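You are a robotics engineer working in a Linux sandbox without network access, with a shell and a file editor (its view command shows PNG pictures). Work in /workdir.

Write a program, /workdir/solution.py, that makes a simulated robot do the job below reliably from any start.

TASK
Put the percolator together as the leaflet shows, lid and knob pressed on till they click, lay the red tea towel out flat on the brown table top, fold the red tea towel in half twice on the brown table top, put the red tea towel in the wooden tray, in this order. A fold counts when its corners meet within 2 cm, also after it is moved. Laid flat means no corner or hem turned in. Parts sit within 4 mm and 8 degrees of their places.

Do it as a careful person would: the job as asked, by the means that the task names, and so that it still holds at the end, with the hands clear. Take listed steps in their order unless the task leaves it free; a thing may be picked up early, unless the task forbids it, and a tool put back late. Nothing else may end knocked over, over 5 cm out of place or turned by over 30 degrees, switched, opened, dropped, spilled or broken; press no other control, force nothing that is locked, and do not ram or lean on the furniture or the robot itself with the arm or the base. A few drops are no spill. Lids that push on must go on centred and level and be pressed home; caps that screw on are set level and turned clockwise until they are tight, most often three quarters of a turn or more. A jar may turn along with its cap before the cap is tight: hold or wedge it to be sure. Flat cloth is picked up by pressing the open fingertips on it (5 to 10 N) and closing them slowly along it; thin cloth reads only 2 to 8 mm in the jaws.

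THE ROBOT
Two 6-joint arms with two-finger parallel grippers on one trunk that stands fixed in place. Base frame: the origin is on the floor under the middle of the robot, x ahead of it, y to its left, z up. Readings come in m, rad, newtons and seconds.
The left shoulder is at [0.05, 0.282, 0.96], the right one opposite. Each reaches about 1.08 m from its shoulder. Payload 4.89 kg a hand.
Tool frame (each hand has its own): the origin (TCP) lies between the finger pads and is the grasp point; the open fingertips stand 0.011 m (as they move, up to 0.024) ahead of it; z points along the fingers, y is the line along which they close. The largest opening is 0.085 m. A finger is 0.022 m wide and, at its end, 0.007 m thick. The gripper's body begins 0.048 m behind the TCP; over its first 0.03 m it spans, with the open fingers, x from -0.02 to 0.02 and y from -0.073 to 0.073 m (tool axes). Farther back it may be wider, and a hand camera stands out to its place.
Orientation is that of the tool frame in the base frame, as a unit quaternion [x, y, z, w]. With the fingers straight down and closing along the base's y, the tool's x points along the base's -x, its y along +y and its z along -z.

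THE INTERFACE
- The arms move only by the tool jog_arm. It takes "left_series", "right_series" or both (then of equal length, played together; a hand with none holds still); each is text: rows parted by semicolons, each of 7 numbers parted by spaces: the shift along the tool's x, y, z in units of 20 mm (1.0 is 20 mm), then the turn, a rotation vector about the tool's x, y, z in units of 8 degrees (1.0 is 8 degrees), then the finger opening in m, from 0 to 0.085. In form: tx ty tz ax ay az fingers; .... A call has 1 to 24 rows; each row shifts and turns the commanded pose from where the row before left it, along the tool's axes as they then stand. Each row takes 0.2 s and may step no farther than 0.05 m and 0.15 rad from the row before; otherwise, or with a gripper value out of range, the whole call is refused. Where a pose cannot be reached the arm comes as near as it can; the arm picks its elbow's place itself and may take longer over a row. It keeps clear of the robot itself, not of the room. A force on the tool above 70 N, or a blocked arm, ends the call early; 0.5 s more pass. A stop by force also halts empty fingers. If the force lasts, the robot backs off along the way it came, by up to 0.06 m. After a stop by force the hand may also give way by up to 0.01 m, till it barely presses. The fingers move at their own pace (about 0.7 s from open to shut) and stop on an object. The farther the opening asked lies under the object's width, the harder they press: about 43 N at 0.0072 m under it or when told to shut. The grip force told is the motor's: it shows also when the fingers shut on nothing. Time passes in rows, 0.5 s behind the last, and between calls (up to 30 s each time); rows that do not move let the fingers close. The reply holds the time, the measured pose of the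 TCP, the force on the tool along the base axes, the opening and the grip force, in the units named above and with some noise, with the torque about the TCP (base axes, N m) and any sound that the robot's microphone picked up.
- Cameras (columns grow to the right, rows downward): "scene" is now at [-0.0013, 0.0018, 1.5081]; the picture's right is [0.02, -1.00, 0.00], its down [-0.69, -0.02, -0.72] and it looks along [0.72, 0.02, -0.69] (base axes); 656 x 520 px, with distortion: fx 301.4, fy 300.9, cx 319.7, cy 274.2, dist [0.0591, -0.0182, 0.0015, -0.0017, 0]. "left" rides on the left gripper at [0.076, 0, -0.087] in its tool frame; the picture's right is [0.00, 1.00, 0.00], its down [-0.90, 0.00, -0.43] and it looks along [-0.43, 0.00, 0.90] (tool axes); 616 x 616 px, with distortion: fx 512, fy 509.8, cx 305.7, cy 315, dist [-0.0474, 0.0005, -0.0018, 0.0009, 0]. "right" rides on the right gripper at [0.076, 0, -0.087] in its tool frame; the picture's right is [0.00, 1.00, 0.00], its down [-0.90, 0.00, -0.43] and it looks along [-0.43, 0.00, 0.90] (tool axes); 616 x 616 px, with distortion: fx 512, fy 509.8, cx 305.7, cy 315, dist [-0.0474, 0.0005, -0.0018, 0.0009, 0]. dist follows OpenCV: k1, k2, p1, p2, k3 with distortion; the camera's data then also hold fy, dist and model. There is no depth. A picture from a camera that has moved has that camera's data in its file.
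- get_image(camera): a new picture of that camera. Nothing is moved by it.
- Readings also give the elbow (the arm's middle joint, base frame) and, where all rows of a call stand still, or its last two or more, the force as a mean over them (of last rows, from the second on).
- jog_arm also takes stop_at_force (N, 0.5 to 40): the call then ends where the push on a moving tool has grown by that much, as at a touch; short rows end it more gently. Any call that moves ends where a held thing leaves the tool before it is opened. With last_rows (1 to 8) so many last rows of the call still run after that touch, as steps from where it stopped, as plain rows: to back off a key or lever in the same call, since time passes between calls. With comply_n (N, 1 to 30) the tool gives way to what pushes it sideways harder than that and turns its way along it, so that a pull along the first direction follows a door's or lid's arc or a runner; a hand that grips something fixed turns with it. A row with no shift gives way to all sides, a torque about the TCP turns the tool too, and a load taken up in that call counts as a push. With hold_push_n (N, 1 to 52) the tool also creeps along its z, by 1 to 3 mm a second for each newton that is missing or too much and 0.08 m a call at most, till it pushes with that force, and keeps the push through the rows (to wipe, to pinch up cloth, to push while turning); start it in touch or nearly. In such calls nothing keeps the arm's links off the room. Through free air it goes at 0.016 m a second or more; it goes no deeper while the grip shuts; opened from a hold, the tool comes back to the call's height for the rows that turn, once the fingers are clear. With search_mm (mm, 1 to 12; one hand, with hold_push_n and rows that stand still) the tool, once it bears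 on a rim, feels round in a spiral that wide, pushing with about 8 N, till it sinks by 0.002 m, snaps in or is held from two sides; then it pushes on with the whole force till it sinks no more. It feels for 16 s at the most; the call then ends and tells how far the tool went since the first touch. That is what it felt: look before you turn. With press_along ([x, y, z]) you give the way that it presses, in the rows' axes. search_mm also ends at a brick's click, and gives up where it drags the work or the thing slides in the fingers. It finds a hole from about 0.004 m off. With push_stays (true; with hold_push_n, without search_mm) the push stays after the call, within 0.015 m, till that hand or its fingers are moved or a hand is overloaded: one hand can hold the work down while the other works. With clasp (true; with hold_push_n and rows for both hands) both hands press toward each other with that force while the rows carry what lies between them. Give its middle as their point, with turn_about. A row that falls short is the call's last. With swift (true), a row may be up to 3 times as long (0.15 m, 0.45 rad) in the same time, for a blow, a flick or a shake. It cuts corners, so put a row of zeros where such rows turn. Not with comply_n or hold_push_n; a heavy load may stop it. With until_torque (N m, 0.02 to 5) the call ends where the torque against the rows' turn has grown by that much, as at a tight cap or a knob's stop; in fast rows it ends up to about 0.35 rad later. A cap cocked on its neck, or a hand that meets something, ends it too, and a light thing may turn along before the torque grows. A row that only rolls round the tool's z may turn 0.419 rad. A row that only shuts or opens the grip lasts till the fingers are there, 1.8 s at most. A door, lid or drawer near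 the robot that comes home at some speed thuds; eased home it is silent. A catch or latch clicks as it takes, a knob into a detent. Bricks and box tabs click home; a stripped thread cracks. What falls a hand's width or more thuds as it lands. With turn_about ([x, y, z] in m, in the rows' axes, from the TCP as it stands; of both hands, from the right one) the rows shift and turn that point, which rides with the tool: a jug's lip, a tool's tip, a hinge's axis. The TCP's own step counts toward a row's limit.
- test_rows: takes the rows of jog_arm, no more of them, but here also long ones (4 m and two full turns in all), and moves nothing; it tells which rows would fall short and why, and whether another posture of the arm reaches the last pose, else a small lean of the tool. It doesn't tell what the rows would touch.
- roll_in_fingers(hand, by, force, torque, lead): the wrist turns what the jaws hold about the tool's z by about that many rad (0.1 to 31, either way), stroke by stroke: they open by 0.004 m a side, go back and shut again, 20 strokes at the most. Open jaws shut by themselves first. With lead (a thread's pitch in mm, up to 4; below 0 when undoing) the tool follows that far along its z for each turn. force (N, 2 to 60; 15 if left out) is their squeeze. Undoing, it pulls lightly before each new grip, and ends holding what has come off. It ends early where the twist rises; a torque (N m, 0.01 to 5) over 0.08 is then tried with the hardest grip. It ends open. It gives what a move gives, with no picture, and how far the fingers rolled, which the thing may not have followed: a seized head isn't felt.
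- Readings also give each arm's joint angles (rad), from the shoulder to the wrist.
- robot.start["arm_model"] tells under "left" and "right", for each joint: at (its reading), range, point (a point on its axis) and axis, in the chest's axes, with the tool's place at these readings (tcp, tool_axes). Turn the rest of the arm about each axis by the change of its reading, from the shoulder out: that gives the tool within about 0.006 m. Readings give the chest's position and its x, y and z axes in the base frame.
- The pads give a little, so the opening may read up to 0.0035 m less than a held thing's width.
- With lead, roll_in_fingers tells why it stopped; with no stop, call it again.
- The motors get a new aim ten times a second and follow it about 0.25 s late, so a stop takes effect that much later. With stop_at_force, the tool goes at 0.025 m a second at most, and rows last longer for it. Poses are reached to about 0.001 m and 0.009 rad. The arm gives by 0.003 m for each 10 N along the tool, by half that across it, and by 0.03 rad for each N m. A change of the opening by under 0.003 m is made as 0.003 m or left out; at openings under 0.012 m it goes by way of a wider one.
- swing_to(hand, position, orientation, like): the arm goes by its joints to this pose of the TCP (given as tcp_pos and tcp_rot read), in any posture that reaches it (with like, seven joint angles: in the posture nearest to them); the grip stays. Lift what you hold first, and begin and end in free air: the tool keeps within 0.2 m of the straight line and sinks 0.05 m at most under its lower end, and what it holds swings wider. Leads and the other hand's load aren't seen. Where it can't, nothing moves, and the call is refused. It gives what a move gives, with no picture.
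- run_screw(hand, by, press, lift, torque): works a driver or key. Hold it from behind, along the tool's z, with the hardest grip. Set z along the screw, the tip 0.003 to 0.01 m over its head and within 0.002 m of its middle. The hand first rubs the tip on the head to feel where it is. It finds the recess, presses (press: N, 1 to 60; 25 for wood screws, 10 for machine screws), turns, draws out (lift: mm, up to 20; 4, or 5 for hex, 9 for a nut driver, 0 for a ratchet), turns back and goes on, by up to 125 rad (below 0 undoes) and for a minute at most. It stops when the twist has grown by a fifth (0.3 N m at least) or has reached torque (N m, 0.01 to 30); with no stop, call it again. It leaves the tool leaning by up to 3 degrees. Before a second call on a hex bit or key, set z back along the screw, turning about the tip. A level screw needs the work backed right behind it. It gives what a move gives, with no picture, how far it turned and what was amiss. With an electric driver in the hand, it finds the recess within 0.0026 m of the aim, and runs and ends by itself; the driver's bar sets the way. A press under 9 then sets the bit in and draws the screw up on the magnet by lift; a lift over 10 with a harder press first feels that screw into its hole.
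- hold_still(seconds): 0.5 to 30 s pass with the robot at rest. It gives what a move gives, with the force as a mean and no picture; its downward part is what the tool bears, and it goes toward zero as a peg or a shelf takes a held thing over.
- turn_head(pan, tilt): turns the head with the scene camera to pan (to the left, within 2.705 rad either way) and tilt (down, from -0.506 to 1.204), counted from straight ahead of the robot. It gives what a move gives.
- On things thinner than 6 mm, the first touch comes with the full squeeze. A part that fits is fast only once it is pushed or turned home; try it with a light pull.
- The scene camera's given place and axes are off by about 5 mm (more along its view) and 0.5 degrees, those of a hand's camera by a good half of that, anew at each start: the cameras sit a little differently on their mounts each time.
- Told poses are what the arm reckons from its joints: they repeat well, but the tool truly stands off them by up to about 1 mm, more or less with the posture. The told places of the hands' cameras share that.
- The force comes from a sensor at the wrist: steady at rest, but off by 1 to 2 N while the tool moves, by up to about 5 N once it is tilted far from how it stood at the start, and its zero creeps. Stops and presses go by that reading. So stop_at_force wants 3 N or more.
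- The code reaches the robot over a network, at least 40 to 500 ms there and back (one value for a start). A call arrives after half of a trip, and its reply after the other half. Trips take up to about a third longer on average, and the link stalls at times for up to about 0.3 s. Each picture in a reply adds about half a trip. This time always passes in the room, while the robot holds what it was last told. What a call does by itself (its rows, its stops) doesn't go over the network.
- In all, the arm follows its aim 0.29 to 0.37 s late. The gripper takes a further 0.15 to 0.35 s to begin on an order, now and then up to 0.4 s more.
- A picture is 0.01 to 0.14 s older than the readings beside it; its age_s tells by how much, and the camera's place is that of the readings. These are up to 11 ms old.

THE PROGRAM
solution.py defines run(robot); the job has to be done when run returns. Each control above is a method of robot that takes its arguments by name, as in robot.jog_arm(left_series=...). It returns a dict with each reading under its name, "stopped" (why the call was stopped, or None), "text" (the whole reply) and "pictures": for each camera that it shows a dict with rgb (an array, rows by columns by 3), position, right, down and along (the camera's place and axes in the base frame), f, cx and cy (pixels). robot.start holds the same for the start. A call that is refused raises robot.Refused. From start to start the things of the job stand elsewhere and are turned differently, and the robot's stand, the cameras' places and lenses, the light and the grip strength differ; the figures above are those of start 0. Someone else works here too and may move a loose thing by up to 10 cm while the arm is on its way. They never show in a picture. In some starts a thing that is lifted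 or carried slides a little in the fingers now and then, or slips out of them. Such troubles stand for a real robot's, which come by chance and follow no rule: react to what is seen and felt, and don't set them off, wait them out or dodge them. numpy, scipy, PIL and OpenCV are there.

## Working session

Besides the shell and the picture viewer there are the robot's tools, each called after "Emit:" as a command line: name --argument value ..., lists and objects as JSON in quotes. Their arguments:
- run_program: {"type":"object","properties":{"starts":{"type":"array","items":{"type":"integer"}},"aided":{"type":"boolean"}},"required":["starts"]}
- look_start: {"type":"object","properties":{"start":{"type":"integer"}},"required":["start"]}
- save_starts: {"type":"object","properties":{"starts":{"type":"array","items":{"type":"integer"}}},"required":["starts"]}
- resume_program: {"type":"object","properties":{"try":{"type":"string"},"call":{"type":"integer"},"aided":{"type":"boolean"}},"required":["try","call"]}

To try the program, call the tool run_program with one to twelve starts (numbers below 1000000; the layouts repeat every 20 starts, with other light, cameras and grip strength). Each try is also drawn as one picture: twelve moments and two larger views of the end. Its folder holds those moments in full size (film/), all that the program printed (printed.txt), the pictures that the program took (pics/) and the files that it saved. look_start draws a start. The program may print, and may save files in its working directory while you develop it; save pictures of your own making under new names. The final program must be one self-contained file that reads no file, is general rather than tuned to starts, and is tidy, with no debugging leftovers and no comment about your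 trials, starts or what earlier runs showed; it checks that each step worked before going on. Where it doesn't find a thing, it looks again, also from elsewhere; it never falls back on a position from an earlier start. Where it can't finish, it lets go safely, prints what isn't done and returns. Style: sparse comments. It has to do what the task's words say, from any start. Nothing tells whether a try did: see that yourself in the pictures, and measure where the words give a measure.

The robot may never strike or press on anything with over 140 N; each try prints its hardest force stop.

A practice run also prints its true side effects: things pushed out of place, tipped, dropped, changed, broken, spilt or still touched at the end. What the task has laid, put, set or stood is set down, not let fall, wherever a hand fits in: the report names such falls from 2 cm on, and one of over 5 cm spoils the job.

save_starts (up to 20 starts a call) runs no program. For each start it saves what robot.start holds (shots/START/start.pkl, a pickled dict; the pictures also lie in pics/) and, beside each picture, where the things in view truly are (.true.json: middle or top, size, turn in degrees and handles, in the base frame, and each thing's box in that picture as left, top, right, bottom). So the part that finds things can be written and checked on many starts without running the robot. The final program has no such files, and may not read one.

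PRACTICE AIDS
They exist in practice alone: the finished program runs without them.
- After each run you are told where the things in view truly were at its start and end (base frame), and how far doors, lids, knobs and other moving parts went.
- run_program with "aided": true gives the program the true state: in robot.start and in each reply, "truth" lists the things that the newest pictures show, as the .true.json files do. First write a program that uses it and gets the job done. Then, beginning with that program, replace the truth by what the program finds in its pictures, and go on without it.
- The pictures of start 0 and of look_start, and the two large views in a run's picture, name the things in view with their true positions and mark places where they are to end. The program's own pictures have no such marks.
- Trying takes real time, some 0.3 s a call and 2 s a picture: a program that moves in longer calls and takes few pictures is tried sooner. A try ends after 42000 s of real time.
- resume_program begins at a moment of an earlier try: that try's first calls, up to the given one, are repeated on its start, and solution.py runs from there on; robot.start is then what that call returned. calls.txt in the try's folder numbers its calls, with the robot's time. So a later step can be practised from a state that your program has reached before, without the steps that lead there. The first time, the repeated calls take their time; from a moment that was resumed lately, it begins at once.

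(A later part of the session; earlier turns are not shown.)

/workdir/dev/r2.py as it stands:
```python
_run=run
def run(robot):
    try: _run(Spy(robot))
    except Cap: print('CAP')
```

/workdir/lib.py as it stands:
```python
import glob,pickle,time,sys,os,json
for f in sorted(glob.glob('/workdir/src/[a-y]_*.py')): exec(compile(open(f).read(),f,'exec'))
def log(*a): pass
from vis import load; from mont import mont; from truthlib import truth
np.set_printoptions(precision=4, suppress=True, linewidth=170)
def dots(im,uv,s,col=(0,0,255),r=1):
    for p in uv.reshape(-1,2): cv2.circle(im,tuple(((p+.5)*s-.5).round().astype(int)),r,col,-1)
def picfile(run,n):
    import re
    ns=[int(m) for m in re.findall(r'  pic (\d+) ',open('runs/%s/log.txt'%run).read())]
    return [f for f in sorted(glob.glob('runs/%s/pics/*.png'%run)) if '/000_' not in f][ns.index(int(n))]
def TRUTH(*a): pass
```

View /workdir/v/a.png

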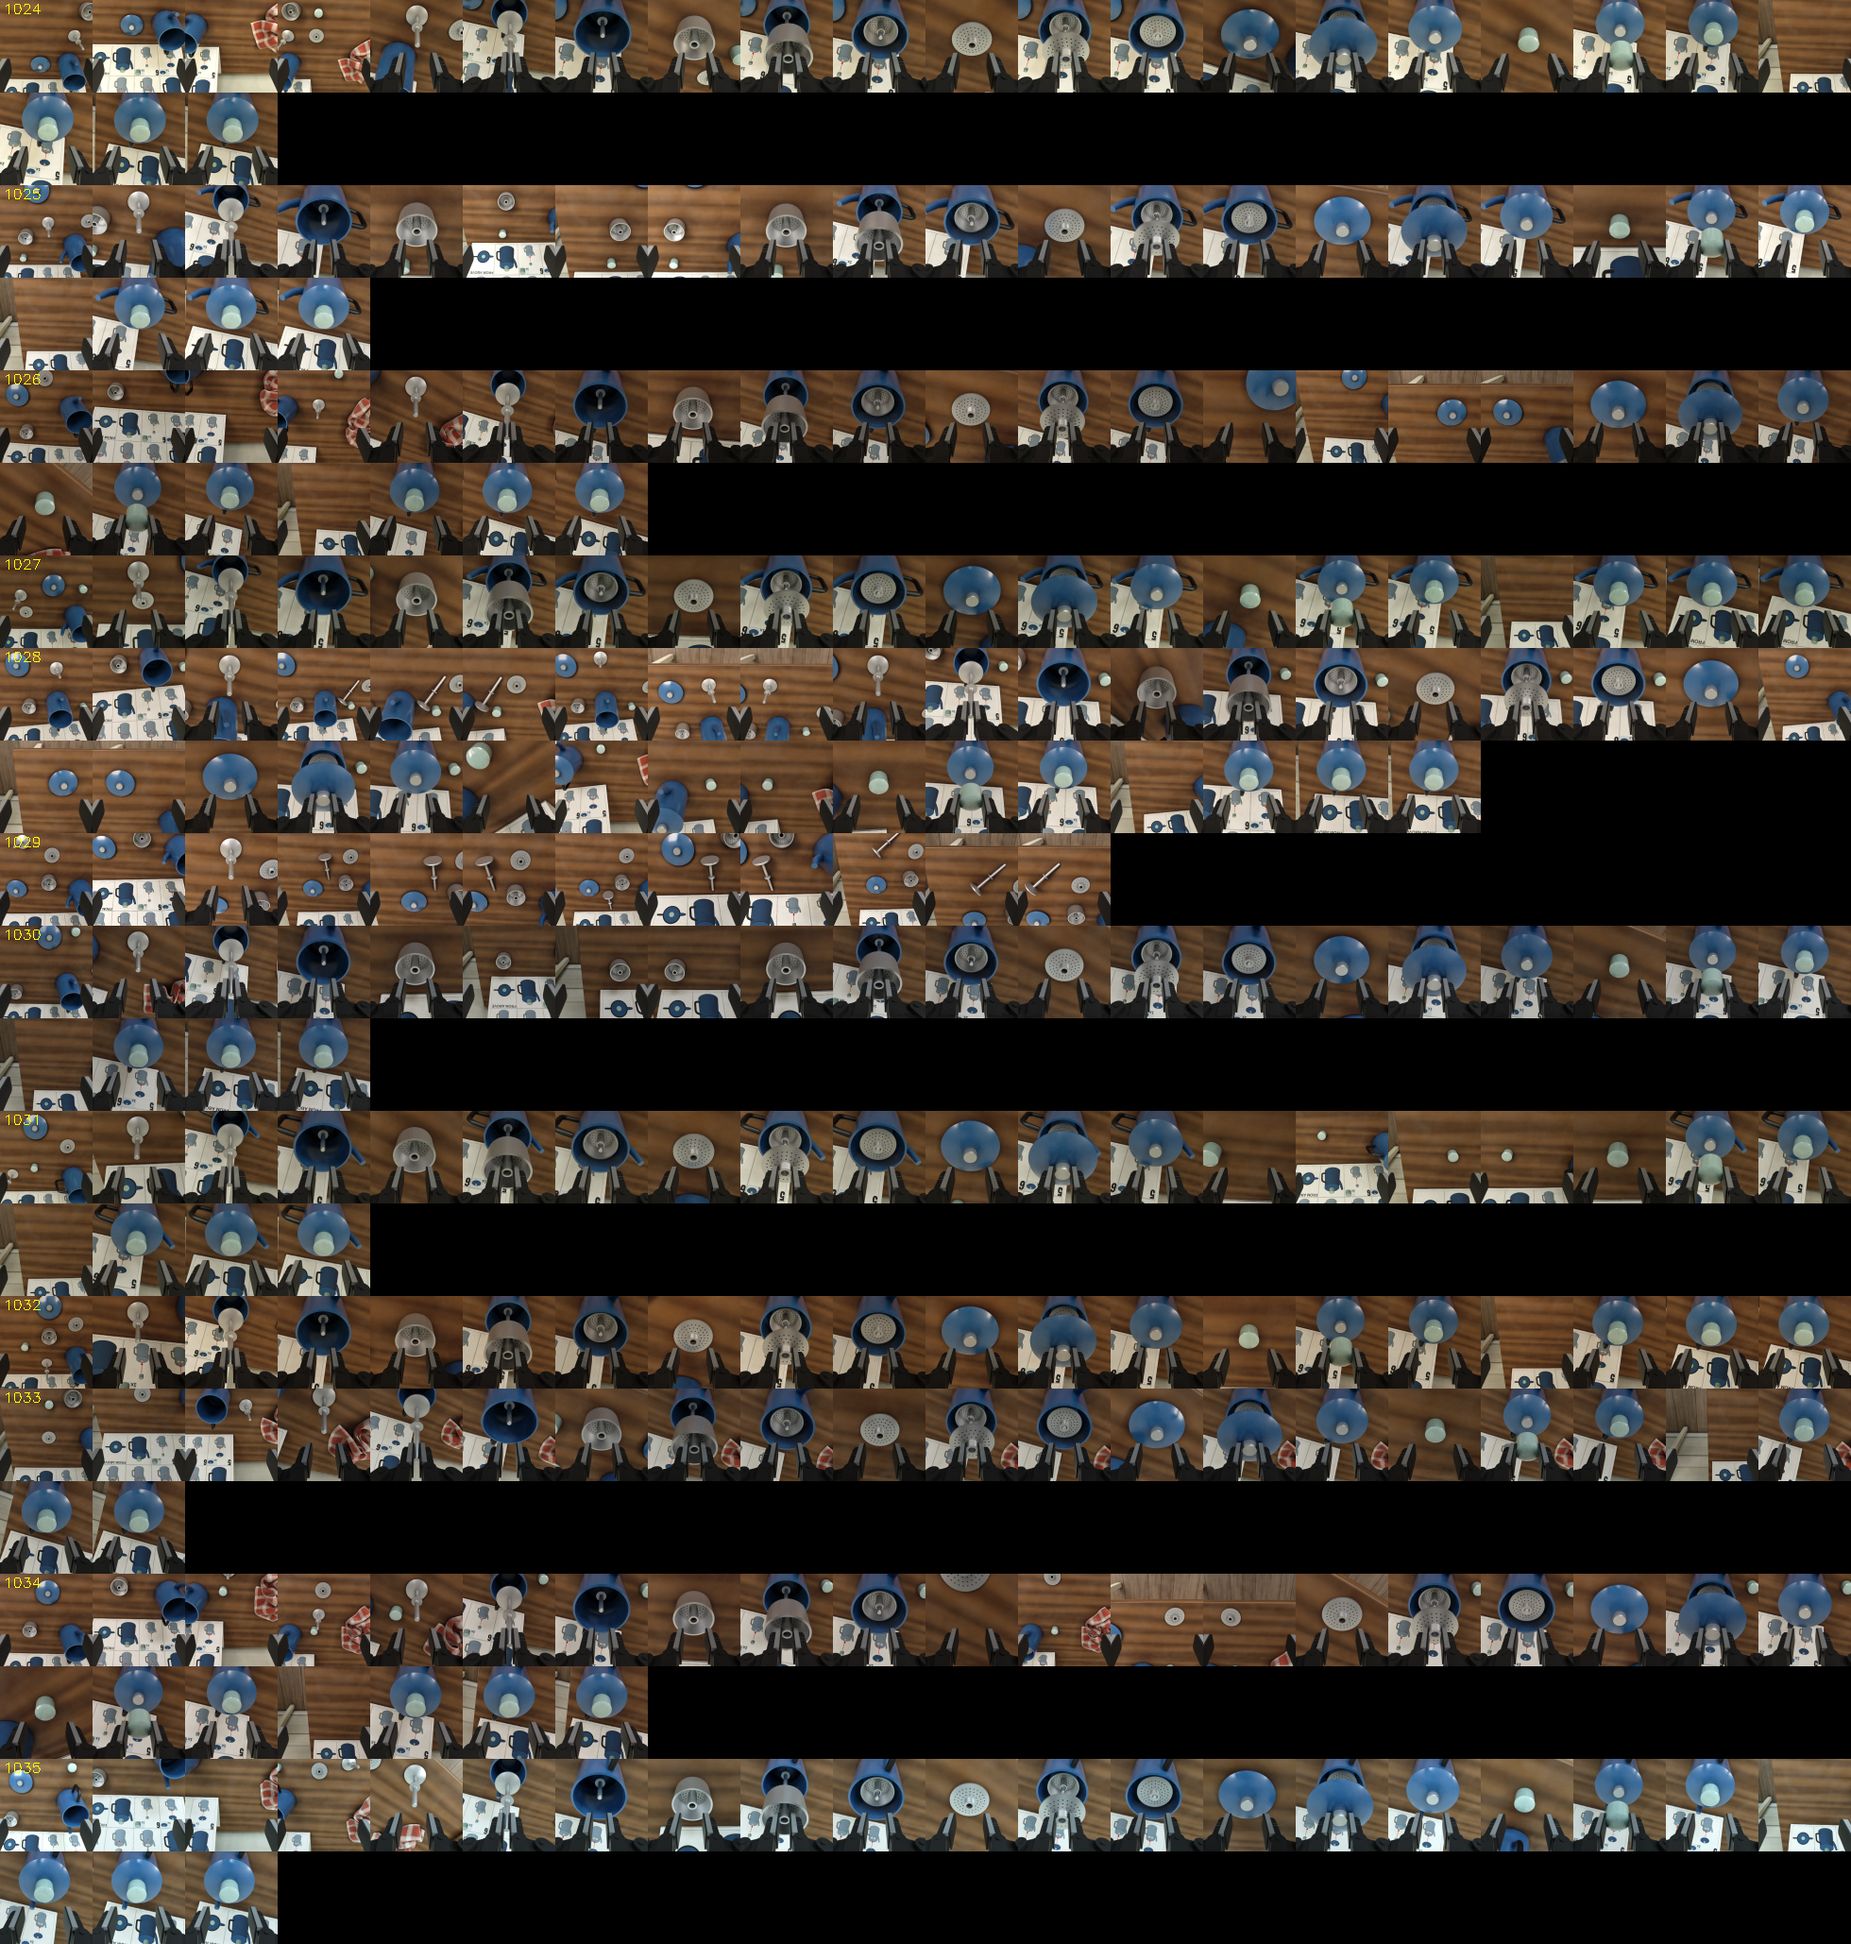

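```bash
cd /workdir && cp -r src src_v2 && cat src/h_job.py src/z_run.py
```

```text
# Spreading, folding and putting away the towel

AWAY, BACK, LEFT = X[:2], -X[:2], Y[:2]
PATIENCE = 2000
Corner = namedtuple("Corner", "side at out lift")


def sidelong(y, yaw, camera_side):
    """The pose with the shut fingertips one over the other at the table's edge."""
    R = tool(yaw, 72, -90 * camera_side)
    return at((FRONT - 0.003 - 0.011 * abs(toward(yaw)[1]), y), 0.004) - R[:, 2] * tip_ahead(0), R


class Towel(ClothHands):
    def __init__(self, rig, posts):
        super().__init__(rig, posts)
        self.hem_side, self.doubted, self.depth = {}, [], 0
        self.laid_flat, self.ironed, self.smoothed, self.poor_lays = False, False, False, 0

    def at_corner(self, hand, tip, other):
        """A pinch across that hem of the corner which runs most nearly toward the other place."""
        for hem in sorted(tip.edges, key=lambda edge: edge @ (tip.at - other)):
            inward = left_of(hem) * np.sign(left_of(hem) @ (tip.edges[0] + tip.edges[1]))
            along = 0.02 + 0.04 / np.tan(np.radians(np.clip(tip.angle, 45, 90)))
            pinch = self.aim(hand, tip.at + along * hem + (INSET + SPAN) * inward, SPAN / 2 * inward, (-hem, hem))
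            if pinch:
                self.hem_side[hand] = np.sign(pinch.R[:2, 0] @ hem)
                return pinch

    def worth(self, tip):
        return tip.score - 0.5 * sum(norm(tip.at - place) < 0.06 for place in self.doubted)

    def take(self, pinches, sight):
        if not self.pinch(pinches, sight, 10):
            self.doubted += [p.spot - 2 * p.sweep for hand, p in pinches.items() if hand not in self.holders]
            self.let_go([hand for hand in pinches if len(pinches) == 2 or hand not in self.holders])
            raise Again("the pinch took nothing")

    def trail(self):
        """Hangs the towel from one hand and draws it down to that hand's side, so that the farthest corner trails."""
        hand = self.holders[0]
        lo, hi = self.room(0.85)
        first, last = (max(lo, -0.25), min(hi - 0.01, 0.2))[::hand.side]
        self.fly({})
        rise, top = (hand.leaning(at(xy, height), tool()) for xy, height in (((0.78, (hand.pos[1] + first) / 2), 0.34), ((0.76, first), 0.49)))
        self.carry({hand: [hand.leaning(hand.pos + UP * 0.06, hand.R), rise, top]})
        self.rig.wait()
        SCENE("hung", [hand])
        self.carry({hand: [hand.leaning(at((0.765, first + 0.12 * (last - first)), 0.42), tool()),
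                           (at((0.75, last - 0.04 * hand.side), 0.08), tool()), (at((0.745, last), 0.045),)]}, speed=0.15)
        self.centre, self.doubted, self.laid_flat, self.poor_lays = np.array([0.77, (first + last) / 2]), [], False, 0

    def drag(self, sight):
        """Takes the heap where it lies thick and hangs it out."""
        depth = cv2.distanceTransform(sight.mask.astype(np.uint8), cv2.DIST_L2, 3)
        spots = on_plan(np.argwhere(depth > min(0.6 * depth.max(), 28))[::60, ::-1])
        for spot in sorted(spots, key=lambda p: 0.2 * sum(norm(p - q) < 0.04 for q in self.doubted) - norm(p - sight.centre)):
            for hand in sorted(self.hands, key=lambda h: -h.side * spot[1]):
                p = self.aim(hand, spot, np.zeros(2), [-toward(hand.bearing(spot))], 0.06)
                if p:
                    self.doubted.append(spot)
                    self.fly({hand: (on_tips(spot, p.R, 0.07, p.span), p.R, p.span)})
                    hand.feel(on_tips(spot, p.R, 0, p.span), force=6)
                    hand.grip(0)
                    SHOT("heap", [hand])
                    if hand.width > HOLDS:
                        self.holders = [hand]
                        self.trail()
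                    return self.let_go([hand])
        raise Trouble("the towel is out of reach")

    def hang_wide(self, x, way, run, height, lean):
        """Hangs the towel taut between the hands; gives the ends and the tools' axes for its lay, and its span."""
        lo, hi = self.room()
        middle, gap = min(max(0, lo + 0.2), hi - 0.2), min(norm(self.rig.left.pos - self.rig.right.pos) - 0.01, 0.32)
        upright = {hand: facing((0, -hand.side * self.hem_side[hand])) for hand in self.hands}
        self.hang({hand: np.array([x, middle + hand.side * gap / 2]) for hand in self.hands}, upright, way, run, height, lean)
        gap = self.stretch()
        self.centre, self.ironed, self.smoothed = np.array([0.77, middle]), False, False
        return {hand: np.array([x, middle + hand.side * min(gap, 0.4) / 2]) for hand in self.hands}, upright, gap

    def lay_away(self):
        """Draws the towel up over the table's edge, so that its free corners come to lie flat and near."""
        left, right = self.hands
        ends, upright, gap = self.hang_wide(0.895, AWAY, 0.335, 0.29, 0)
        if gap < 0.25:
            self.let_go(self.holders[:1])
            return self.trail()
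        for hand, end in ends.items():
            R = trailing(upright[hand], AWAY, -20)
            while abs(end[1]) > 0.1 and clearance(on_tips(end, R, 0.02), R, 0.035, self.obstacles()) < 0.012:
                end[1] -= 0.005 * hand.side
        self.sweep(ends, upright, AWAY, [(0.325, 0.12, 10), (0.25, 0.055, 10), (0.045, 0.04, 0), (0, 0.02, -20)])
        mask, redness = cloth_mask(*plan_of(self.rig.scene()))
        covered = mask[on_plan_box((0.69, ends[right][1] + 0.01), (0.83, ends[left][1] - 0.01))].mean()
        upper = on_plan_box((0.75, ends[right][1] + 0.07), (0.88, ends[left][1] - 0.07))
        weave = weave_of(slope_of(redness)[upper][cv2.erode(mask.astype(np.uint8), disk(4))[upper] > 0])
        log("covered", round(covered, 2), np.round(weave, 2), TRUTH("red tea towel"))
        self.doubted, self.laid_flat = [end + AWAY * 0.02 for end in ends.values()], False
        self.poor_lays = self.poor_lays + 1 if covered < 0.4 else 0
        thicker = max(self.hands, key=lambda hand: hand.width)
        if gap < 0.395 and covered > 0.6:
            loose = self.hands
        elif self.poor_lays and thicker.width > 0.0037:
            loose = [thicker]
        elif self.poor_lays > 1:
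            loose = self.holders[:1]
        else:
            # Held by a diagonal, it lies double: the hand that stays is the one to which the upper layer's long hem runs.
            loose = [left if weave.imag < 0 else right]
        self.let_go(loose, AWAY)
        if self.poor_lays > 1:
            self.trail()

    def lay_flat(self):
        ends, upright, _ = self.hang_wide(0.7, BACK, 0.24, 0.26, 30)
        self.sweep(ends, upright, BACK, [(0.22, 0.225, 30), (0.03, 0.045, 0), (0, 0.028, -20)])
        self.sweep(ends, upright, BACK, [(0, 0.004, -20)], 0.05)
        self.stroke_off(ends, upright, BACK)
        self.doubted, self.laid_flat = [end + BACK * 0.045 for end in ends.values()], True

    def take_hem(self, sight):
        """Takes a towel that lies mostly open by the better of its long hems, and lays it anew; False if it can't."""
        tips = four_corners(sight)
        if not tips:
            return False
        near, far = tips[:2], tips[2:]
        if share_shown(sight) > 0.93:
            self.doubted = []
        clean = not self.laid_flat and min(map(self.worth, near)) > -0.15 and norm(near[0].at - near[1].at) > LENGTH - 0.045
        # Laid away by its near hem it is turned over, so that what was tucked under comes to lie on top.
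        for pair in (near, far) if clean or self.ironed else sorted((near, far), key=lambda pair: -min(map(self.worth, pair))):
            pinches = {hand: self.at_corner(hand, tip, other.at) for hand, tip, other in zip(self.hands, pair, pair[::-1])}
            if all(pinches.values()):
                log("== hem", pair is near, clean, [(t.at, round(t.score, 2)) for t in tips])
                self.take(pinches, sight)
                self.lay_flat() if clean and pair is near else self.lay_away()
                return True
        return False

    def iron_corners(self, sight):
        """Strokes out the corners that are turned in, once after each lay; False if there is nothing to stroke."""
        corners = [] if self.ironed else turned_in(sight, self.laid_flat or share_shown(sight) > 0.94)
        for edge, out in corners:
            self.ironed = True
            self.iron(edge, out)
        return bool(corners)

    def raised(self, sight):
        """Looks how high each corner of the spread towel stands."""
        tips, corners = four_corners(sight), []
        left = unit(tips[0].at - tips[1].at)
        tray = np.array([at(corner, height) for corner in corners_of(self.tray, 0.006) for height in (0, 0.036)])
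        for hand, steep in [(hand, hand.look()) for hand in self.hands]:
            R = tool(heading(left * hand.side), 22)
            self.fly({hand: (at(sight.centre - 0.02 * hand.side * left, 0.24) - R @ MOUNT_AT, R, OPEN)})
            views = steep.without(tray), hand.look().without(tray)
            for tip, near in zip(tips[hand.side < 0::2], (1, -1)):
                out = unit(hand.side * left + near * left_of(left))
                corners.append(Corner(hand.side, tip.at, out, lift_of(views, tip.at, out)))
        log("raised", [round(c[3] * 1000, 1) for c in corners], TRUTH("red tea towel"))
        return corners

    def smooth(self, corners, sight):
        """Strokes out the corners that stand up, or lays the towel anew if that was in vain."""
        if self.smoothed:
            return self.take_hem(sight) or self.drag(sight)
        self.smoothed = self.ironed = True
        for corner in corners:
            if corner.lift >= 0.011:
                self.iron(corner.at, corner.out)

    def take_first(self, sight):
        for tip in sorted(sight.tips, key=self.worth, reverse=True):
            for hand in sorted(self.hands, key=lambda h: -h.side * tip.at[1]):
                pinch = self.worth(tip) > -0.1 and self.at_corner(hand, tip, tip.at - Y[:2] * hand.side)
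                if pinch:
                    log("== first", tip.at)
                    self.take({hand: pinch}, sight)
                    self.trail()
                    return True
        return False

    def take_second(self, sight):
        """Takes a corner with the free hand, if it can the one at the other end of the long hem."""
        hand, held = self.free[0], self.holders[0].pos[:2]
        blunt = blunt_tip(sight, LEFT * hand.side + BACK * 1.6 * (held[0] > 0.82))
        tips = [tip for tip in sight.tips + [blunt] if (tip.at - held)[1] * hand.side > 0.2]
        farthest = norm(points_of(sight.mask) - held).max()

        def worth(tip):
            return self.worth(tip) + 0.4 * (0.28 < norm(tip.at - held) < farthest - 0.025) - 0.6 * (norm(tip.at - held) < 0.27)

        for tip in sorted(tips, key=worth, reverse=True):
            pinch = worth(tip) > -0.6 and self.at_corner(hand, tip, held)
            if pinch:
                log("== second", tip.at, round(tip.score, 2), round(norm(tip.at - held), 3), round(farthest, 3))
                self.take({hand: pinch}, sight)
                self.lay_away()
                return True
        return False

    def recover(self):
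        """Brings the towel down if a hand holds it in the air."""
        if len(self.holders) == 2:
            self.let_go(self.holders[:1])
        if self.holders and self.holders[0].pos[2] > TABLE + 0.07:
            self.trail()

    def spread(self):
        """Takes the towel by one corner after another till it lies flat; gives what shows of it then, and the side that lies flatter."""
        while self.rig.reply["time"] < PATIENCE:
            with suppress(Again):
                self.recover()
                sight = self.survey()
                if self.holders:
                    if not self.take_second(sight):
                        self.let_go(self.holders)
                elif lies_flat(sight):
                    corners = self.raised(sight)
                    highest = max(corners, key=lambda corner: corner.lift)
                    if highest.lift < (0.019 if self.smoothed else 0.011):
                        return sight, -highest.side if highest.lift > 0.006 else 1
                    self.smooth(corners, sight)
                elif not (self.iron_corners(sight) or self.take_hem(sight) or self.take_first(sight)):
                    self.drag(sight)
        raise Trouble("the towel does not lie flat")

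    def pinch_up(self, pinches, sight):
        if not all(pinches.values()):
            raise Again("the towel is out of reach")
        for push in (7, 10, 10):
            if self.pinch({hand: p for hand, p in pinches.items() if hand not in self.holders}, sight, push):
                return
        raise Again("the pinch took nothing")

    def lane(self):
        """The y along which the towel is folded."""
        return min(-0.02, self.room(0.9)[1] - 0.17)

    def fold_across(self, sight, under):
        """Lifts the towel by the middles of its long hems and draws the hanging halves up over the table's edge, that side's half under."""
        near, far = midline(sight.mask)
        line, drop = unit(far - near), LENGTH / 2 - SPAN / 2
        self.pinch_up({hand: self.aim(hand, spot, np.zeros(2), [-line], leans=leans) for hand, spot, leans
                       in zip(self.hands[::under], (near + 0.026 * line, far - 0.026 * line), ([25], [0, 10, 20, 25]))}, sight)
        ridge = np.array([FRONT + 0.025 + drop, self.lane() + 0.04 * (under < 0)])
        ends = {hand: ridge + hand.side * LEFT * (norm(far - near) / 2 - 0.026) for hand in self.hands}
        upright = {hand: turn(UP, -90 * under - heading(line)) @ hand.R for hand in self.hands}
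        self.hang(ends, upright, AWAY, drop + 0.067, drop + 0.035, 15)
        self.sweep(ends, upright, AWAY, [(drop + 0.06, 0.08, 25), (drop - 0.02, 0.035, 25), (0.05, 0.018, 15), (0, 0.008, 10)], 0.1)
        self.let_go(self.hands, AWAY, 0.024)
        self.centre = ridge - AWAY * drop / 2

    def steer(self, sight, first, last, push=4):
        """Presses the open fingertips on the towel at one place and yaw, and leads it along to another."""
        hand, (start, yaw), (end, final) = self.rig.left, first, last
        shares = np.r_[[0] * 5, np.linspace(0, 1, 4 + int(max(norm(end - start) / 0.007, abs(final - yaw) / 4))), 1]
        poses = [(start + (end - start) * s, tool(yaw + (final - yaw) * s)) for s in shares]
        with suppress(Again):
            self.come_down({hand: Pinch(start, np.zeros(2), tool(yaw), 0.075, 0)}, sight)
            self.rig.play({hand: [(on_tips(xy, R, 0.007, 0.075), R, 0.075) for xy, R in poses]}, hold_push_n=push)
            SHOT("stroked", [hand])
            hand.shift(UP * 0.05, speed=0.08)
            self.centre = sight.centre + end - start
        return self.survey()

    def swivel(self, sight, way):
        """Turns the folded towel to the left or right till its longer sides point away from the robot."""
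        for _ in range(4):
            shape = oblong(sight.mask)
            angle = way * ((45 - way * heading(shape.along)) % 180 - 45)
            log("swivel?", angle)
            if abs(angle) < 12:
                return sight
            goal = np.array([FRONT + 0.03 + shape.length / 2, self.lane()])
            sight = self.steer(sight, (sight.centre, -angle / 2), (goal, angle / 2), 8)
        raise Again("the towel does not come round")

    def check_fold(self, sight, length, width):
        if not is_folded(sight, length, width):
            raise Again("the fold is not true")
        self.depth = max(norm(np.subtract(*midline(sight.mask))), length)
        return sight

    def tug(self, sight, overhang):
        """Draws the folded towel along till it lies square and stands out over the table's edge; gives what shows of it then."""
        for _ in range(4):
            near, far = midline(sight.mask)
            line = unit(far - near)
            edge, goal = far - self.depth * line, FRONT - overhang
            log("edge?", edge, heading(line))
            if abs(edge[0] - goal) < 0.004 and abs(heading(line)) < 2.5 and abs(edge[1] - self.lane()) < 0.03:
                return sight
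            ahead = max(0.052, FRONT + 0.02 - edge[0]) if goal < edge[0] else self.depth - 0.04
            last = np.array([goal + ahead - 0.002 * (goal < edge[0]), self.lane()])
            sight = self.steer(sight, (edge + ahead * line, heading(line)), (last, 0))
        raise Again("the towel does not come along")

    def take_edge(self, places):
        """Takes all the layers by their faces where they stand out over the table's edge; the lower fingers rise along its front."""
        rows = {}
        for hand, (y, yaw, camera_side) in places.items():
            (pos, R), ahead = sidelong(y, yaw, camera_side), flat3(toward(yaw))
            rows[hand] = [(pos + 0.9 * ahead * (tip_ahead(0) - tip_ahead(w) + 0.15 * w) - UP * 0.07 * w, R, w) for w in np.linspace(OPEN, 0, 10)]
        self.fly({hand: (path[0][0] + [-0.05, 0, 0.06], *path[0][1:]) for hand, path in rows.items()})
        self.rig.glide({hand: [(path[0][0] - X * 0.05,)] for hand, path in rows.items()}, speed=0.1)
        self.rig.glide({hand: [path[0]] for hand, path in rows.items()}, speed=0.025, ease=0, stop_at_force=4)
        SHOT("round", rows)
        self.rig.play(rows)
        self.rig.play({hand: path[-1:] for hand, path in rows.items()})
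        SHOT("gripped", rows)
        self.holders = list(rows)
        if min(hand.width for hand in rows) < HOLDS:
            self.let_go(self.holders, width=0.02)
            raise Again("the edge was missed")

    def fold_over(self, sight):
        """Takes the doubled towel by its near corners, draws it closer, and turns them over onto the far ones."""
        near, far = midline(sight.mask)
        line = unit(far - near)
        left, (middle, half) = left_of(line), span_at(sight.mask, near, line, 0.015)
        self.take_edge({hand: (middle[1] + hand.side * (half - 0.024), heading(line) - 22 * hand.side, hand.side) for hand in self.hands})
        pull = line * (FRONT + 0.032 + self.depth / 2 - far[0])
        self.lead({hand: [(hand.pos + [*pull, 0.014], turn(Y, 12) @ hand.R)] for hand in self.hands}, 0.08)
        SCENE("drawn", self.hands)
        routes = {hand: [] for hand in self.hands}
        for hand in self.hands:
            tips = (hand.pos + hand.R[:, 2] * tip_ahead(0))[:2]
            radius = (far + pull - tips) @ line - self.depth / 2
            for angle in range(15, 181, 15):
                (across, up), share = toward(angle), angle / 180
                R = turn(flat3(left), 95 * toward(angle / 2)[1]) @ hand.R
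                place = at(tips + line * (radius * (1 - across) - 0.026 * share ** 1.5), 0.014 + 0.62 * radius * up + 0.014 * share)
                routes[hand].append((place - R[:, 2] * tip_ahead(0), R))
        self.lead(routes, 0.08)
        self.rig.wait()
        guesses = {hand: middle + far - near + pull + hand.side * half * left for hand in self.hands}
        errors = {hand: corner_near(hand.look(), guess, line, hand.side * left) - guess for hand, guess in guesses.items()}
        log("turned", [(hand.pos, round(hand.width * 1000, 1)) for hand in self.hands], TRUTH("red tea towel"), list(guesses.values()), list(errors.values()))
        aside = left * (errors[self.rig.left] @ left + 0.003)
        self.lead({hand: [(hand.pos + [*(aside + line * (error @ line + 0.02)), -0.012],)] for hand, error in errors.items()}, 0.03)
        self.let_go(self.hands, -line, 0.026)
        self.centre = np.array([FRONT + 0.1, middle[1]])

    def stow(self, sight):
        """Takes the folded towel where its four corners meet, and lays it in the tray along its diagonal."""
        hand, slant = self.rig.left, 33
        middle, half = span_at(sight.mask, midline(sight.mask)[0], AWAY, 0.02)
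        self.take_edge({hand: (middle[1] + half - 0.026, -slant, -1)})
        way = toward(180 - slant)
        hanging = facing(left_of(way))
        self.carry({hand: [(hand.pos + [0.005, 0, 0.04],), (hand.pos + [0.07, -0.04, 0.17], trailing(hanging, way, 55)),
                           (hand.pos + [0.12, -0.06, 0.26], trailing(hanging, way, 35))]}, speed=0.1)
        SCENE("raised", [hand])
        for _ in range(3):
            along = self.tray.along * np.sign(self.tray.along[0])
            way = toward(heading(along) + 180 - slant)
            ends, upright = {hand: self.tray.centre - 0.077 * along + 0.045 * left_of(along)}, {hand: facing(left_of(way))}
            self.hang(ends, upright, way, 0.225, 0.27, 35)
            if not self.tray_has_moved():
                break
        self.sweep(ends, upright, way, [(0.225, 0.22, 35), (0.165, 0.16, 35), (0.075, 0.11, 35)], 0.08)
        SCENE("drawn", [hand])
        self.sweep(ends, upright, way, [(0.025, 0.055, 35), (0, 0.024, 35)], 0.08)
        self.let_go([hand], width=0.016)
        self.centre = self.tray.centre

    def is_stowed(self):
        sight = see_towel([self.find_tray()], 0.012)
        if sight is None:
            return False
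        points = points_of(sight.mask) - self.tray.centre
        reach = np.abs(points @ np.array([self.tray.along, left_of(self.tray.along)]).T).max(0)
        log("stowed?", reach)
        return is_folded(sight, LENGTH / 2, WIDTH / 2, 0.008) and (reach < np.array(TRAY) / 2 + 0.005).all()

    def put_down(self):
        self.recover()
        self.let_go(self.holders)

    def run(self):
        for _ in range(4):
            with suppress(Again):
                self.put_down()
                self.find_tray()
                self.fold_across(*self.spread())
                self.fold_over(self.tug(self.check_fold(self.swivel(self.survey(), -1), WIDTH, LENGTH / 2), 0.024))
                sight = self.tug(self.check_fold(self.swivel(self.survey(), 1), LENGTH / 2, WIDTH / 2), 0.03)
                self.find_tray()
                self.stow(sight)
                if self.is_stowed():
                    return
        raise Trouble("the towel does not lie folded in the tray")


def run(robot):
    rig = Rig(robot)
    worker = percolator = Assembly(rig)
    undone = ["the percolator is put together", "the towel lies folded in the tray", "the percolator is back in its place"]
    try:
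        percolator.run()
        home = percolator.make_room()
        log("STATE", percolator.places[POT.name].tolist(), percolator.spout)
        undone.pop(0)
        worker = Towel(rig, percolator.pot_posts())
        worker.run()
        undone.pop(0)
        worker.fly({})
        worker = percolator
        percolator.slide(home)
        print("Done.")
    except (Trouble, Again, robot.Refused) as why:
        print("Stopped: %s. Not done: %s." % (why, "; ".join(undone)))
        with suppress(Trouble, Again, robot.Refused):
            worker.put_down()
    with suppress(robot.Refused):
        rig.glide({hand: [hand.leaning(at(hand.pos, max(hand.pos[2] - TABLE, 0.3)), hand.R)] for hand in (rig.left, rig.right)})
```

```bash
cd /workdir && cat runs/053_start1029/calls.txt | cut -c1-170 | head -70; cat runs/053_start1029/printed.txt; ls dev; cat dev/drop.py; cat full.sh
```

```text
1 2.6 s jog_arm
2 2.8 s get_image
3 5.8 s jog_arm
4 5.9 s get_image
5 8.7 s jog_arm
6 8.8 s get_image
7 10.4 s jog_arm
8 12.4 s jog_arm
9 13.9 s jog_arm
10 15.5 s jog_arm
11 16.9 s jog_arm
12 18.7 s jog_arm
13 18.8 s get_image
14 22.3 s jog_arm
15 22.4 s get_image
16 24.3 s jog_arm
17 24.4 s get_image
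18 28.9 s jog_arm
19 30.3 s jog_arm
20 32.1 s jog_arm
21 34.1 s jog_arm
22 35.5 s jog_arm
23 37.6 s jog_arm
24 39.0 s jog_arm
25 41.0 s jog_arm
26 45.4 s jog_arm
27 47.6 s jog_arm
28 49.0 s jog_arm
29 50.8 s jog_arm
30 52.8 s jog_arm
31 57.6 s jog_arm
32 57.7 s get_image
33 61.8 s jog_arm
34 61.9 s get_image
35 63.8 s jog_arm
36 63.9 s get_image
37 67.7 s jog_arm
38 69.1 s jog_arm
39 71.1 s jog_arm
40 73.1 s jog_arm
41 74.5 s jog_arm
42 76.6 s jog_arm
43 78.4 s jog_arm
44 80.6 s jog_arm
45 85.6 s jog_arm
46 87.8 s jog_arm
47 90.4 s jog_arm
48 91.8 s jog_arm
49 93.5 s jog_arm
50 95.5 s jog_arm
51 100.7 s jog_arm
52 100.8 s get_image
53 104.5 s jog_arm
54 104.7 s get_image
55 106.5 s jog_arm
56 106.7 s get_image
57 110.4 s jog_arm
58 111.7 s jog_arm
59 117.1 s jog_arm
60 119.1 s jog_arm
61 120.5 s jog_arm
62 122.7 s jog_arm
63 124.1 s jog_arm
64 126.3 s jog_arm
65 129.7 s jog_arm
66 132.8 s jog_arm
67 134.7 s jog_arm
68 136.9 s jog_arm
Stopped: the arm does not come round. Not done: the percolator is put together; the towel lies folded in the tray; the percolator is back in its place.
base.py
cv.py
dbg.py
drop.py
e1.py
e2.py
e3.py
e4.py
e5.py
e6.py
fit.py
inv.py
kin.py
r1.py
r2.py
r3.py
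x1.py
x2.py
x3.py
x4.py
x5.py
x6.py
x7.py
xlib.py
y1.py
y2.py

# dev only: emulated drops
class Dropper(Assembly):
    def __init__(s, rig):
        super().__init__(rig)
        s.rng = np.random.default_rng(int(abs(rig.right.pos[0] * 1e4) + abs(rig.right.pos[1] * 1e7)) + SEED)
        s.todo = {STEM.name, BASKET.name, KNOB.name}
    def insert(s, job, R, held):
        hand, shape, rng = s.hand, job.shape, s.rng
        if shape.name not in s.todo: return super().insert(job, R, held)
        s.todo.remove(shape.name)
        pot = s.places[POT.name]; others = [p for p in PARTS if p is not shape and p not in s.done]
        kind = 'table'
        if shape is KNOB and rng.uniform() < 0.6:
            kind = 'pot'; off = toward(rng.uniform(0, 360)) * rng.uniform(0.006, 0.014)
            s.travel(pot + np.r_[off, 0.16] - R @ held.foot, R, height=0.3)
        else:
            hand.shift(UP * 0.06)
            for k in range(300):
                h = rng.uniform(0, 360); way = turn(flat3(left_of(toward(h))), rng.uniform(68, 80)) @ hand.R
                spot = s.places[shape.name][:2] + rng.normal(size=2) * 0.03
                pos = at(spot, 0.045 if shape is not KNOB else 0.04) - way @ held.foot
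                line = np.linspace(spot, spot + toward(h) * shape.top, 4); P = np.array(s.posts(shape))
                if 0.64 < line[:, 0].min() and line[:, 0].max() < 0.95 and (norm(line[:, None] - P[:, :2]) - P[:, 2]).min() > 0.032 and s.has_room(shape, pos, way, 0.05): break
            else: return super().insert(job, R, held)
            s.swing(pos, way)
        hand.grip(job.grip + 0.02); s.rig.wait(2)
        hand.shift(UP * 0.03); hand.look()
        log('DROPPED', shape.name, kind, TRUTH(shape))
        return False
def run(robot):
    rig = Rig(Spy(robot)); a = Dropper(rig)
    try:
        a.find(POT, *PARTS)
        for job in JOBS[:UPTO]:
            log("==", job.shape.name); a.fit(job); a.done.append(job.shape); log('fitted', TRUTH(job.shape))
        print('Done.')
    except Cap: print('CAP')
    except Trouble as why:
        print('Stopped', repr(why)); log('STOP', repr(why)); a.put_down()
#!/bin/bash
# full.sh CAP : dev build of the whole program
cd /workdir; cat src/[a-z]_*.py dev/dbg.py dev/r2.py > solution.py; echo "CAP=${1:-900}" >> solution.py; python3 -m pyflakes solution.py 2>/dev/null; python3 -c "import ast;ast.parse(open('solution.py').read())"
```

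```bash
cd /workdir && ls runs/053_start1024 | head -20; cat t52.py; ls *.txt *.json 2>/dev/null; grep -rl "corners" runs/053_start1024 2>/dev/null | head; tail -5 runs/053_start1024/printed.txt
```

```text
calls.txt
film
film.png
pics
printed.txt
solution.py
# last left-hand picture of each run, as a plan round the tray
from lib import *
ims=[]
for d in sorted(glob.glob('runs/%s_start*'%sys.argv[1])):
    fs=[f for f in sorted(glob.glob(d+'/pics/*_left.png')) if '/000_' not in f]
    if not fs: continue
    v=hand_view(load(fs[-1]),camera_seat(load(d+'/pics/000_left.png')),OPEN)
    s=see_towel([v],0.012); c=s.centre
    xs,ys=np.meshgrid(np.linspace(0.14,-0.14,400),np.linspace(0.14,-0.14,400),indexing='ij')
    uv=v.project(np.dstack([c[0]+xs,c[1]+ys,np.full(xs.shape,TABLE+0.01)])).astype(np.float32)
    im=cv2.remap(v.rgb,uv,None,cv2.INTER_CUBIC)[:,:,::-1].copy(); cv2.putText(im,d[-4:],(5,20),0,0.7,(255,255,255),2); ims.append(im)
while len(ims)%4: ims.append(ims[0]*0)
cv2.imwrite('v/a.png',np.vstack([np.hstack(ims[i:i+4]) for i in range(0,len(ims),4)]))
runs/053_start1024/solution.py
Done.
```

```bash
cd /workdir && cat src/g_towel.py
```

```text
# Handling cloth

SPAN, INSET, FLAP, HOLDS = 0.044, 0.013, 0.045, 0.001
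# spot: where the jaws shut; sweep: how far they travel to it while they shut; R: the tool's axes; span: the opening before;
# rise: how much higher the inner finger stands than the outer one, which travels
Pinch = namedtuple("Pinch", "spot sweep R span rise")


    """The towel has to be looked at anew."""


def flat3(xy):
    return np.r_[xy[:2], 0.0]


def facing(camera_side, lean=0.0):
    """Fingers down with the camera toward this side, leaning by lean away from it."""
    return tool(heading(-np.asarray(camera_side)), lean)


def on_tips(xy, R, height, width=0.0):
    """The TCP's place for the fingertips at this place and height over the table."""
    return at(xy - R[:2, 2] * tip_ahead(width), height + tip_drop(R, width))


def trailing(R, way, degrees):
    """The tool tipped so that its fingertips lag behind on this way."""
    return turn(flat3(left_of(way)), degrees) @ R


def shutting(pinch, share, height):
    """The tool's pose when this share of the pinch is made."""
    tilt = np.arcsin(np.clip(pinch.rise / (pinch.span * (1 - share) + 0.01), -0.35, 0.35))
    R = trailing(pinch.R, -pinch.sweep, np.degrees(tilt))
    return on_tips(pinch.spot - pinch.sweep * (1 - share), R, height, pinch.span * (1 - share)), R


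class ClothHands:
    def __init__(self, rig, posts):
        self.rig, self.hands, self.posts = rig, (rig.left, rig.right), posts
        self.tray, self.tray_from_afar, self.centre, self.holders = None, None, np.array([0.88, 0.1]), []

    @property
    def free(self):
        return [hand for hand in self.hands if hand not in self.holders]

    def fly(self, goals):
        """Takes the free hands to their poses from above; one that has none gets out of the way."""
        routes = {}
        for hand in self.free:
            pos, R, width = goals.get(hand) or (at((0.6, 0.45 * hand.side), 0.36), tool(), OPEN)
            height = 0.22 if min(pos[1], hand.pos[1]) < self.posts[0][1] + 0.2 else 0.12
            routes[hand] = [hand.leaning(at(hand.pos, max(hand.pos[2] - TABLE, height)), hand.R),
                            (*hand.leaning(at(pos, max(pos[2] - TABLE, height)), R), width), (pos, R)]
        if routes and not self.rig.glide(routes):
            for hand in self.free:
                hand.move((hand.pos + [-0.02, 0.08 * hand.side, 0.05],), hand.leaning(at((0.62, 0.4 * hand.side), 0.3), tool()))
            raise Again("the way was blocked")

    def overlook(self, centre):
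        x = np.clip(centre[0] - 0.075, 0.66, 0.72)
        R = tool(0, np.clip(np.degrees(np.arctan((centre[0] - 0.075 - x) / 0.47)), 0, 25))
        y = np.clip(centre[1], -0.15, 0.25)
        self.fly({hand: (*hand.leaning(at((x, y + 0.13 * hand.side), 0.38), R), OPEN) for hand in self.free})
        return [hand.look() for hand in self.free]

    def survey(self):
        for retry in (self.centre, (0.78, 0.0), (0.95, 0.1), (0.85, 0.35), (0.8, -0.2)):
            sight = see_towel(self.overlook(retry))
            if sight and not sight.whole and not self.holders:
                sight = see_towel(self.overlook(sight.centre))
            if sight:
                self.centre = sight.centre
                log("sight", sight.whole, sight.centre, [(t.at.round(3).tolist(), round(t.angle), round(t.score, 2)) for t in sight.tips], TRUTH("red tea towel"))
                return sight
        raise Trouble("the towel was not found")

    def find_tray(self):
        """Notes where the tray stands; gives the view of it."""
        self.tray_from_afar = self.rig.scene()
        guess = see_tray(self.tray_from_afar)
        for x, y in ([guess.centre] if guess else []) + [(0.87, 0.42), (0.87, 0.62), (0.87, 0.25)]:
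            self.fly({self.rig.left: (at((min(x - 0.1, 0.76), y), 0.36), tool(0, 8), OPEN)})
            view = self.rig.left.look()
            self.tray = see_tray(view)
            if self.tray:
                return view
        raise Trouble("the tray was not found")

    def tray_has_moved(self):
        """Follows the tray with the head's camera, which tells a change of place better than the place itself."""
        view = self.rig.scene()
        shift = shift_of(self.tray, self.tray_from_afar, view)
        log("tray shift", shift)
        self.tray, self.tray_from_afar = self.tray._replace(centre=self.tray.centre + shift), view
        return norm(shift) > 0.005

    def rim(self):
        corners = corners_of(self.tray)
        return np.vstack([np.linspace(a, b, 30) for a, b in zip(corners, np.roll(corners, 1, 0))])

    def room(self, depth=1.0):
        """The span of y in which the hands are clear of the percolator and of the tray, up to this x."""
        rim = self.rim()
        return self.posts[0][1] + 0.16, min(rim[rim[:, 0] < depth, 1].min(initial=1) - 0.03, 0.3)

    def obstacles(self):
        return self.posts + [(*p, 0.002, 0.03) for p in self.rim()]

    def fits(self, hand, pinch):
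        posts = self.obstacles() + [(*pinch.spot, 5, -0.006)]
        first, last = shutting(pinch, 0, 0), shutting(pinch, 1, 0)
        return (min(pinch.spot[0], (pinch.spot - 2 * pinch.sweep)[0]) > FRONT + 0.016
                and min(clearance(*first, pinch.span, posts), clearance(*last, 0, posts)) > 0.003
                and hand.reaches((first[0] + UP * 0.1, first[1]), first, last))

    def aim(self, hand, spot, sweep, sides, span=SPAN, leans=(0, 10, -10, 20, -20, 30, -30), rise=0):
        """A pinch there that the hand can make, with its camera toward one of these sides."""
        options = (Pinch(spot, sweep, facing(side, lean), span, rise) for lean in leans for side in sides)
        return next((pinch for pinch in options if self.fits(hand, pinch)), None)

    def level(self, pinches):
        """Rocks the open jaws on the cloth, to feel how much higher it lies under the inner finger."""
        def rock(rises):
            rows = {}
            for hand, p in pinches.items():
                pos, R = shutting(p._replace(rise=rises[hand]), 0, 0)
                spin = Rot.from_matrix(hand.R.T @ R).as_rotvec()
                rows[hand] = [(hand.pos + flat3(pos - hand.pos) * s, hand.R @ Rot.from_rotvec(spin * s).as_matrix(), p.span)
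                              for s in np.minimum(np.arange(1, 10) / 3, 1)]
            self.rig.play(rows, hold_push_n=7)
            return {hand: hand.pos[2] + 0.0001 * hand.force[2] - tip_drop(hand.R, p.span) for hand, p in pinches.items()}

        outer, inner = rock(dict.fromkeys(pinches, 0.006)), rock(dict.fromkeys(pinches, -0.005))
        rises = {}
        for hand, p in pinches.items():
            rise = np.clip(inner[hand] - outer[hand], -0.005, 0.006)
            rises[hand] = next((r for r in (rise, rise / 2, rise / 4) if hand.reaches(shutting(p._replace(rise=r), 1, 0.02))), 0)
        log("level", [round(r * 1000, 1) for r in rises.values()], [round((z - TABLE) * 1000, 1) for z in outer.values()])
        rock(rises)
        return {hand: p._replace(rise=rises[hand]) for hand, p in pinches.items()}

    def shut(self, pinches, push, start):
        """Presses the fingertips on the cloth and shuts them along it; the fingers follow their orders two rows after the arm."""
        rows = {}
        for hand, p in pinches.items():
            first = np.clip(1 - hand.width / p.span, 0, 1)
            shares = np.r_[[first] * start, np.linspace(first, 1, 10)[1:], 1, 1, 1]
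            lift = UP * (hand.pos - shutting(p, first, -0.002 * first)[0])[2]
            poses = [shutting(p, made, -0.002 * made) for made in shares]
            rows[hand] = [(pos + lift, R, p.span * (1 - asked)) for (pos, R), asked in zip(poses, shares[2:])]
        return self.rig.play(rows, hold_push_n=push)

    def come_down(self, pinches, sight):
        """Brings the open fingertips down to the cloth, if it still lies as it was seen."""
        self.fly({hand: (*shutting(p, 0, 0.07), p.span) for hand, p in pinches.items()})
        if any(has_moved(sight, hand.look(), p.spot) for hand, p in pinches.items()):
            raise Again("the towel was moved")
        self.rig.glide({hand: [shutting(p, 0, 0.007)] for hand, p in pinches.items()}, speed=0.07)

    def pinch(self, pinches, sight, push=7):
        """Pinches the cloth up; True if each of these hands holds it."""
        self.come_down(pinches, sight)
        SHOT("over", pinches)
        if any(p.sweep.any() for p in pinches.values()):
            pinches = self.level(pinches)
        for start in (8, 4, 4):
            if self.shut(pinches, push, start):
                break
        SHOT("shut", pinches)
        self.rig.glide({hand: [(hand.pos + UP * (0.006 + 0.0005 * push), None, 0)] for hand in pinches}, speed=0.05)
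        SHOT("lifted", pinches)
        self.holders += [hand for hand in pinches if hand.width > HOLDS]
        return all(hand in self.holders for hand in pinches)

    def carry(self, routes, **options):
        """Moves the hands that hold the towel, and makes sure that they still do."""
        arrived = self.rig.glide(routes, **options)
        held = [hand for hand in self.holders if hand.width > HOLDS]
        if held != self.holders:
            self.holders = held
            raise Again("the towel slipped")
        return arrived

    def lead(self, routes, speed):
        if not self.carry(routes, speed=speed):
            raise Again("the way was blocked")

    def hang(self, ends, upright, way, run, height, lean):
        """Lifts the towel and wheels it round to where a lay along this way begins."""
        axes = {hand: trailing(upright[hand], way, lean) for hand in ends}
        first, last = np.array([hand.pos for hand in ends]), np.array([on_tips(end - way * run, axes[hand], height) for hand, end in ends.items()])
        before, after = first - first.mean(0), last - last.mean(0)
        spin = (heading(after[0]) - heading(before[0]) + 180) % 360 - 180
        routes = {hand: [hand.leaning(hand.pos + UP * 0.04, hand.R)] for hand in ends}
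        for s, risen in ((0.2, 0.6), (0.45, 1), (0.7, 1), (1, 1)):
            places = (1 - s) * (first.mean(0) + before @ turn(UP, spin * s).T) + s * (last.mean(0) + after @ turn(UP, spin * (s - 1)).T)
            places[:, 2] = first[:, 2] + (last - first)[:, 2] * risen
            for i, hand in enumerate(ends):
                R = axes_of((1 - s) * hand.angles(first[i], hand.R) + s * hand.angles(last[i], axes[hand]))
                routes[hand].append(hand.leaning(places[i], R))
        self.lead(routes, 0.15)
        self.rig.wait()
        SCENE("hung", ends)

    def stretch(self):
        """Draws the hands apart till the cloth is taut; gives their distance."""
        left, right = self.hands
        spare = (0.45 - norm(left.pos - right.pos)) / 2
        self.carry({hand: [(hand.pos + Y * hand.side * spare,)] for hand in self.hands}, speed=0.01, ease=0, stop_at_force=4)
        log("taut", norm(left.pos - right.pos), left.force, right.force)
        return norm(left.pos - right.pos)

    def sweep(self, ends, upright, way, steps, speed=0.12):
        """Leads the hands along the way to their ends; a step is (distance before the end, height, lean)."""
        def pose(hand, back, height, lean):
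            R = trailing(upright[hand], way, lean)
            return on_tips(ends[hand] - way * back, R, height), R

        self.lead({hand: [pose(hand, *step) for step in steps] for hand in ends}, speed)

    def let_go(self, hands, side=None, width=0.035):
        """Opens the jaws, toward this side alone if one is given, and draws the hands back."""
        if hands:
            SHOT("down", hands)
            aside = {hand: 0 * UP if side is None else hand.R[:, 1] * np.sign(hand.R[:2, 1] @ side) * width / 2 for hand in hands}
            self.rig.play({hand: [(hand.pos + aside[hand] * s, hand.R, width * s) for s in (0.25, 0.5, 0.75, 1, 1, 1)] for hand in hands})
            self.holders = [hand for hand in self.holders if hand not in hands]
            SHOT("opened", hands)
            self.rig.glide({hand: [(hand.pos - 0.055 * hand.R[:, 2],)] for hand in hands}, speed=0.07)

    def stroke_off(self, ends, upright, way):
        """Lets go of a hem with the outer fingers pressed on it, and strokes it out along the way."""
        steps = [(0, -20, 0)] * 3 + [(0.001 * i, lean, 0) for i, lean in enumerate((-13, -6, 0, 6, 12), 1)]
        steps += [(0.005 + FLAP * s, 12, SPAN * min(1, 2 * s)) for s in np.linspace(0, 1, 13)[1:]]
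        rows = {hand: [] for hand in ends}
        for hand, end in ends.items():
            for on, lean, width in steps:
                R = trailing(upright[hand], way, lean)
                rows[hand].append((on_tips(end + way * (on - width / 2) + Y[:2] * hand.side * 0.06 * on, R, 0.004, width), R, width))
        SHOT("down", ends)
        self.holders = []
        self.rig.play(rows, hold_push_n=4)
        SHOT("smoothed", ends)
        self.rig.glide({hand: [(hand.pos + UP * 0.04,)] for hand in ends}, speed=0.06)

    def iron(self, edge, out):
        """Holds the cloth down with one finger, and strokes out over its edge with the other."""
        strokes = ((hand, self.aim(hand, edge - 0.052 * out, -span / 2 * out, (left_of(out), -left_of(out)), span, rise=-0.001))
                   for span in (0.082, 0.07, 0.058) for hand in sorted(self.hands, key=lambda h: -h.side * edge[1]))
        hand, stroke = next((pair for pair in strokes if pair[1]), (None, None))
        log("iron", edge, out, stroke and stroke.span)
        if stroke:
            self.fly({hand: (*shutting(stroke, 1, 0.06), 0)})
            hand.move(shutting(stroke, 1, 0.006), speed=0.07)
            SHOT("anchored", [hand])
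            shares = np.r_[[1] * 6, np.linspace(1, 0, 15)[1:], 0, 0, 0, 0]
            self.rig.play({hand: [(*shutting(stroke, made, 0.006), stroke.span * (1 - asked)) for made, asked in zip(shares, shares[2:])]},
                          hold_push_n=4)
            SHOT("swept", [hand])
            hand.shift(UP * 0.05, speed=0.06)
```

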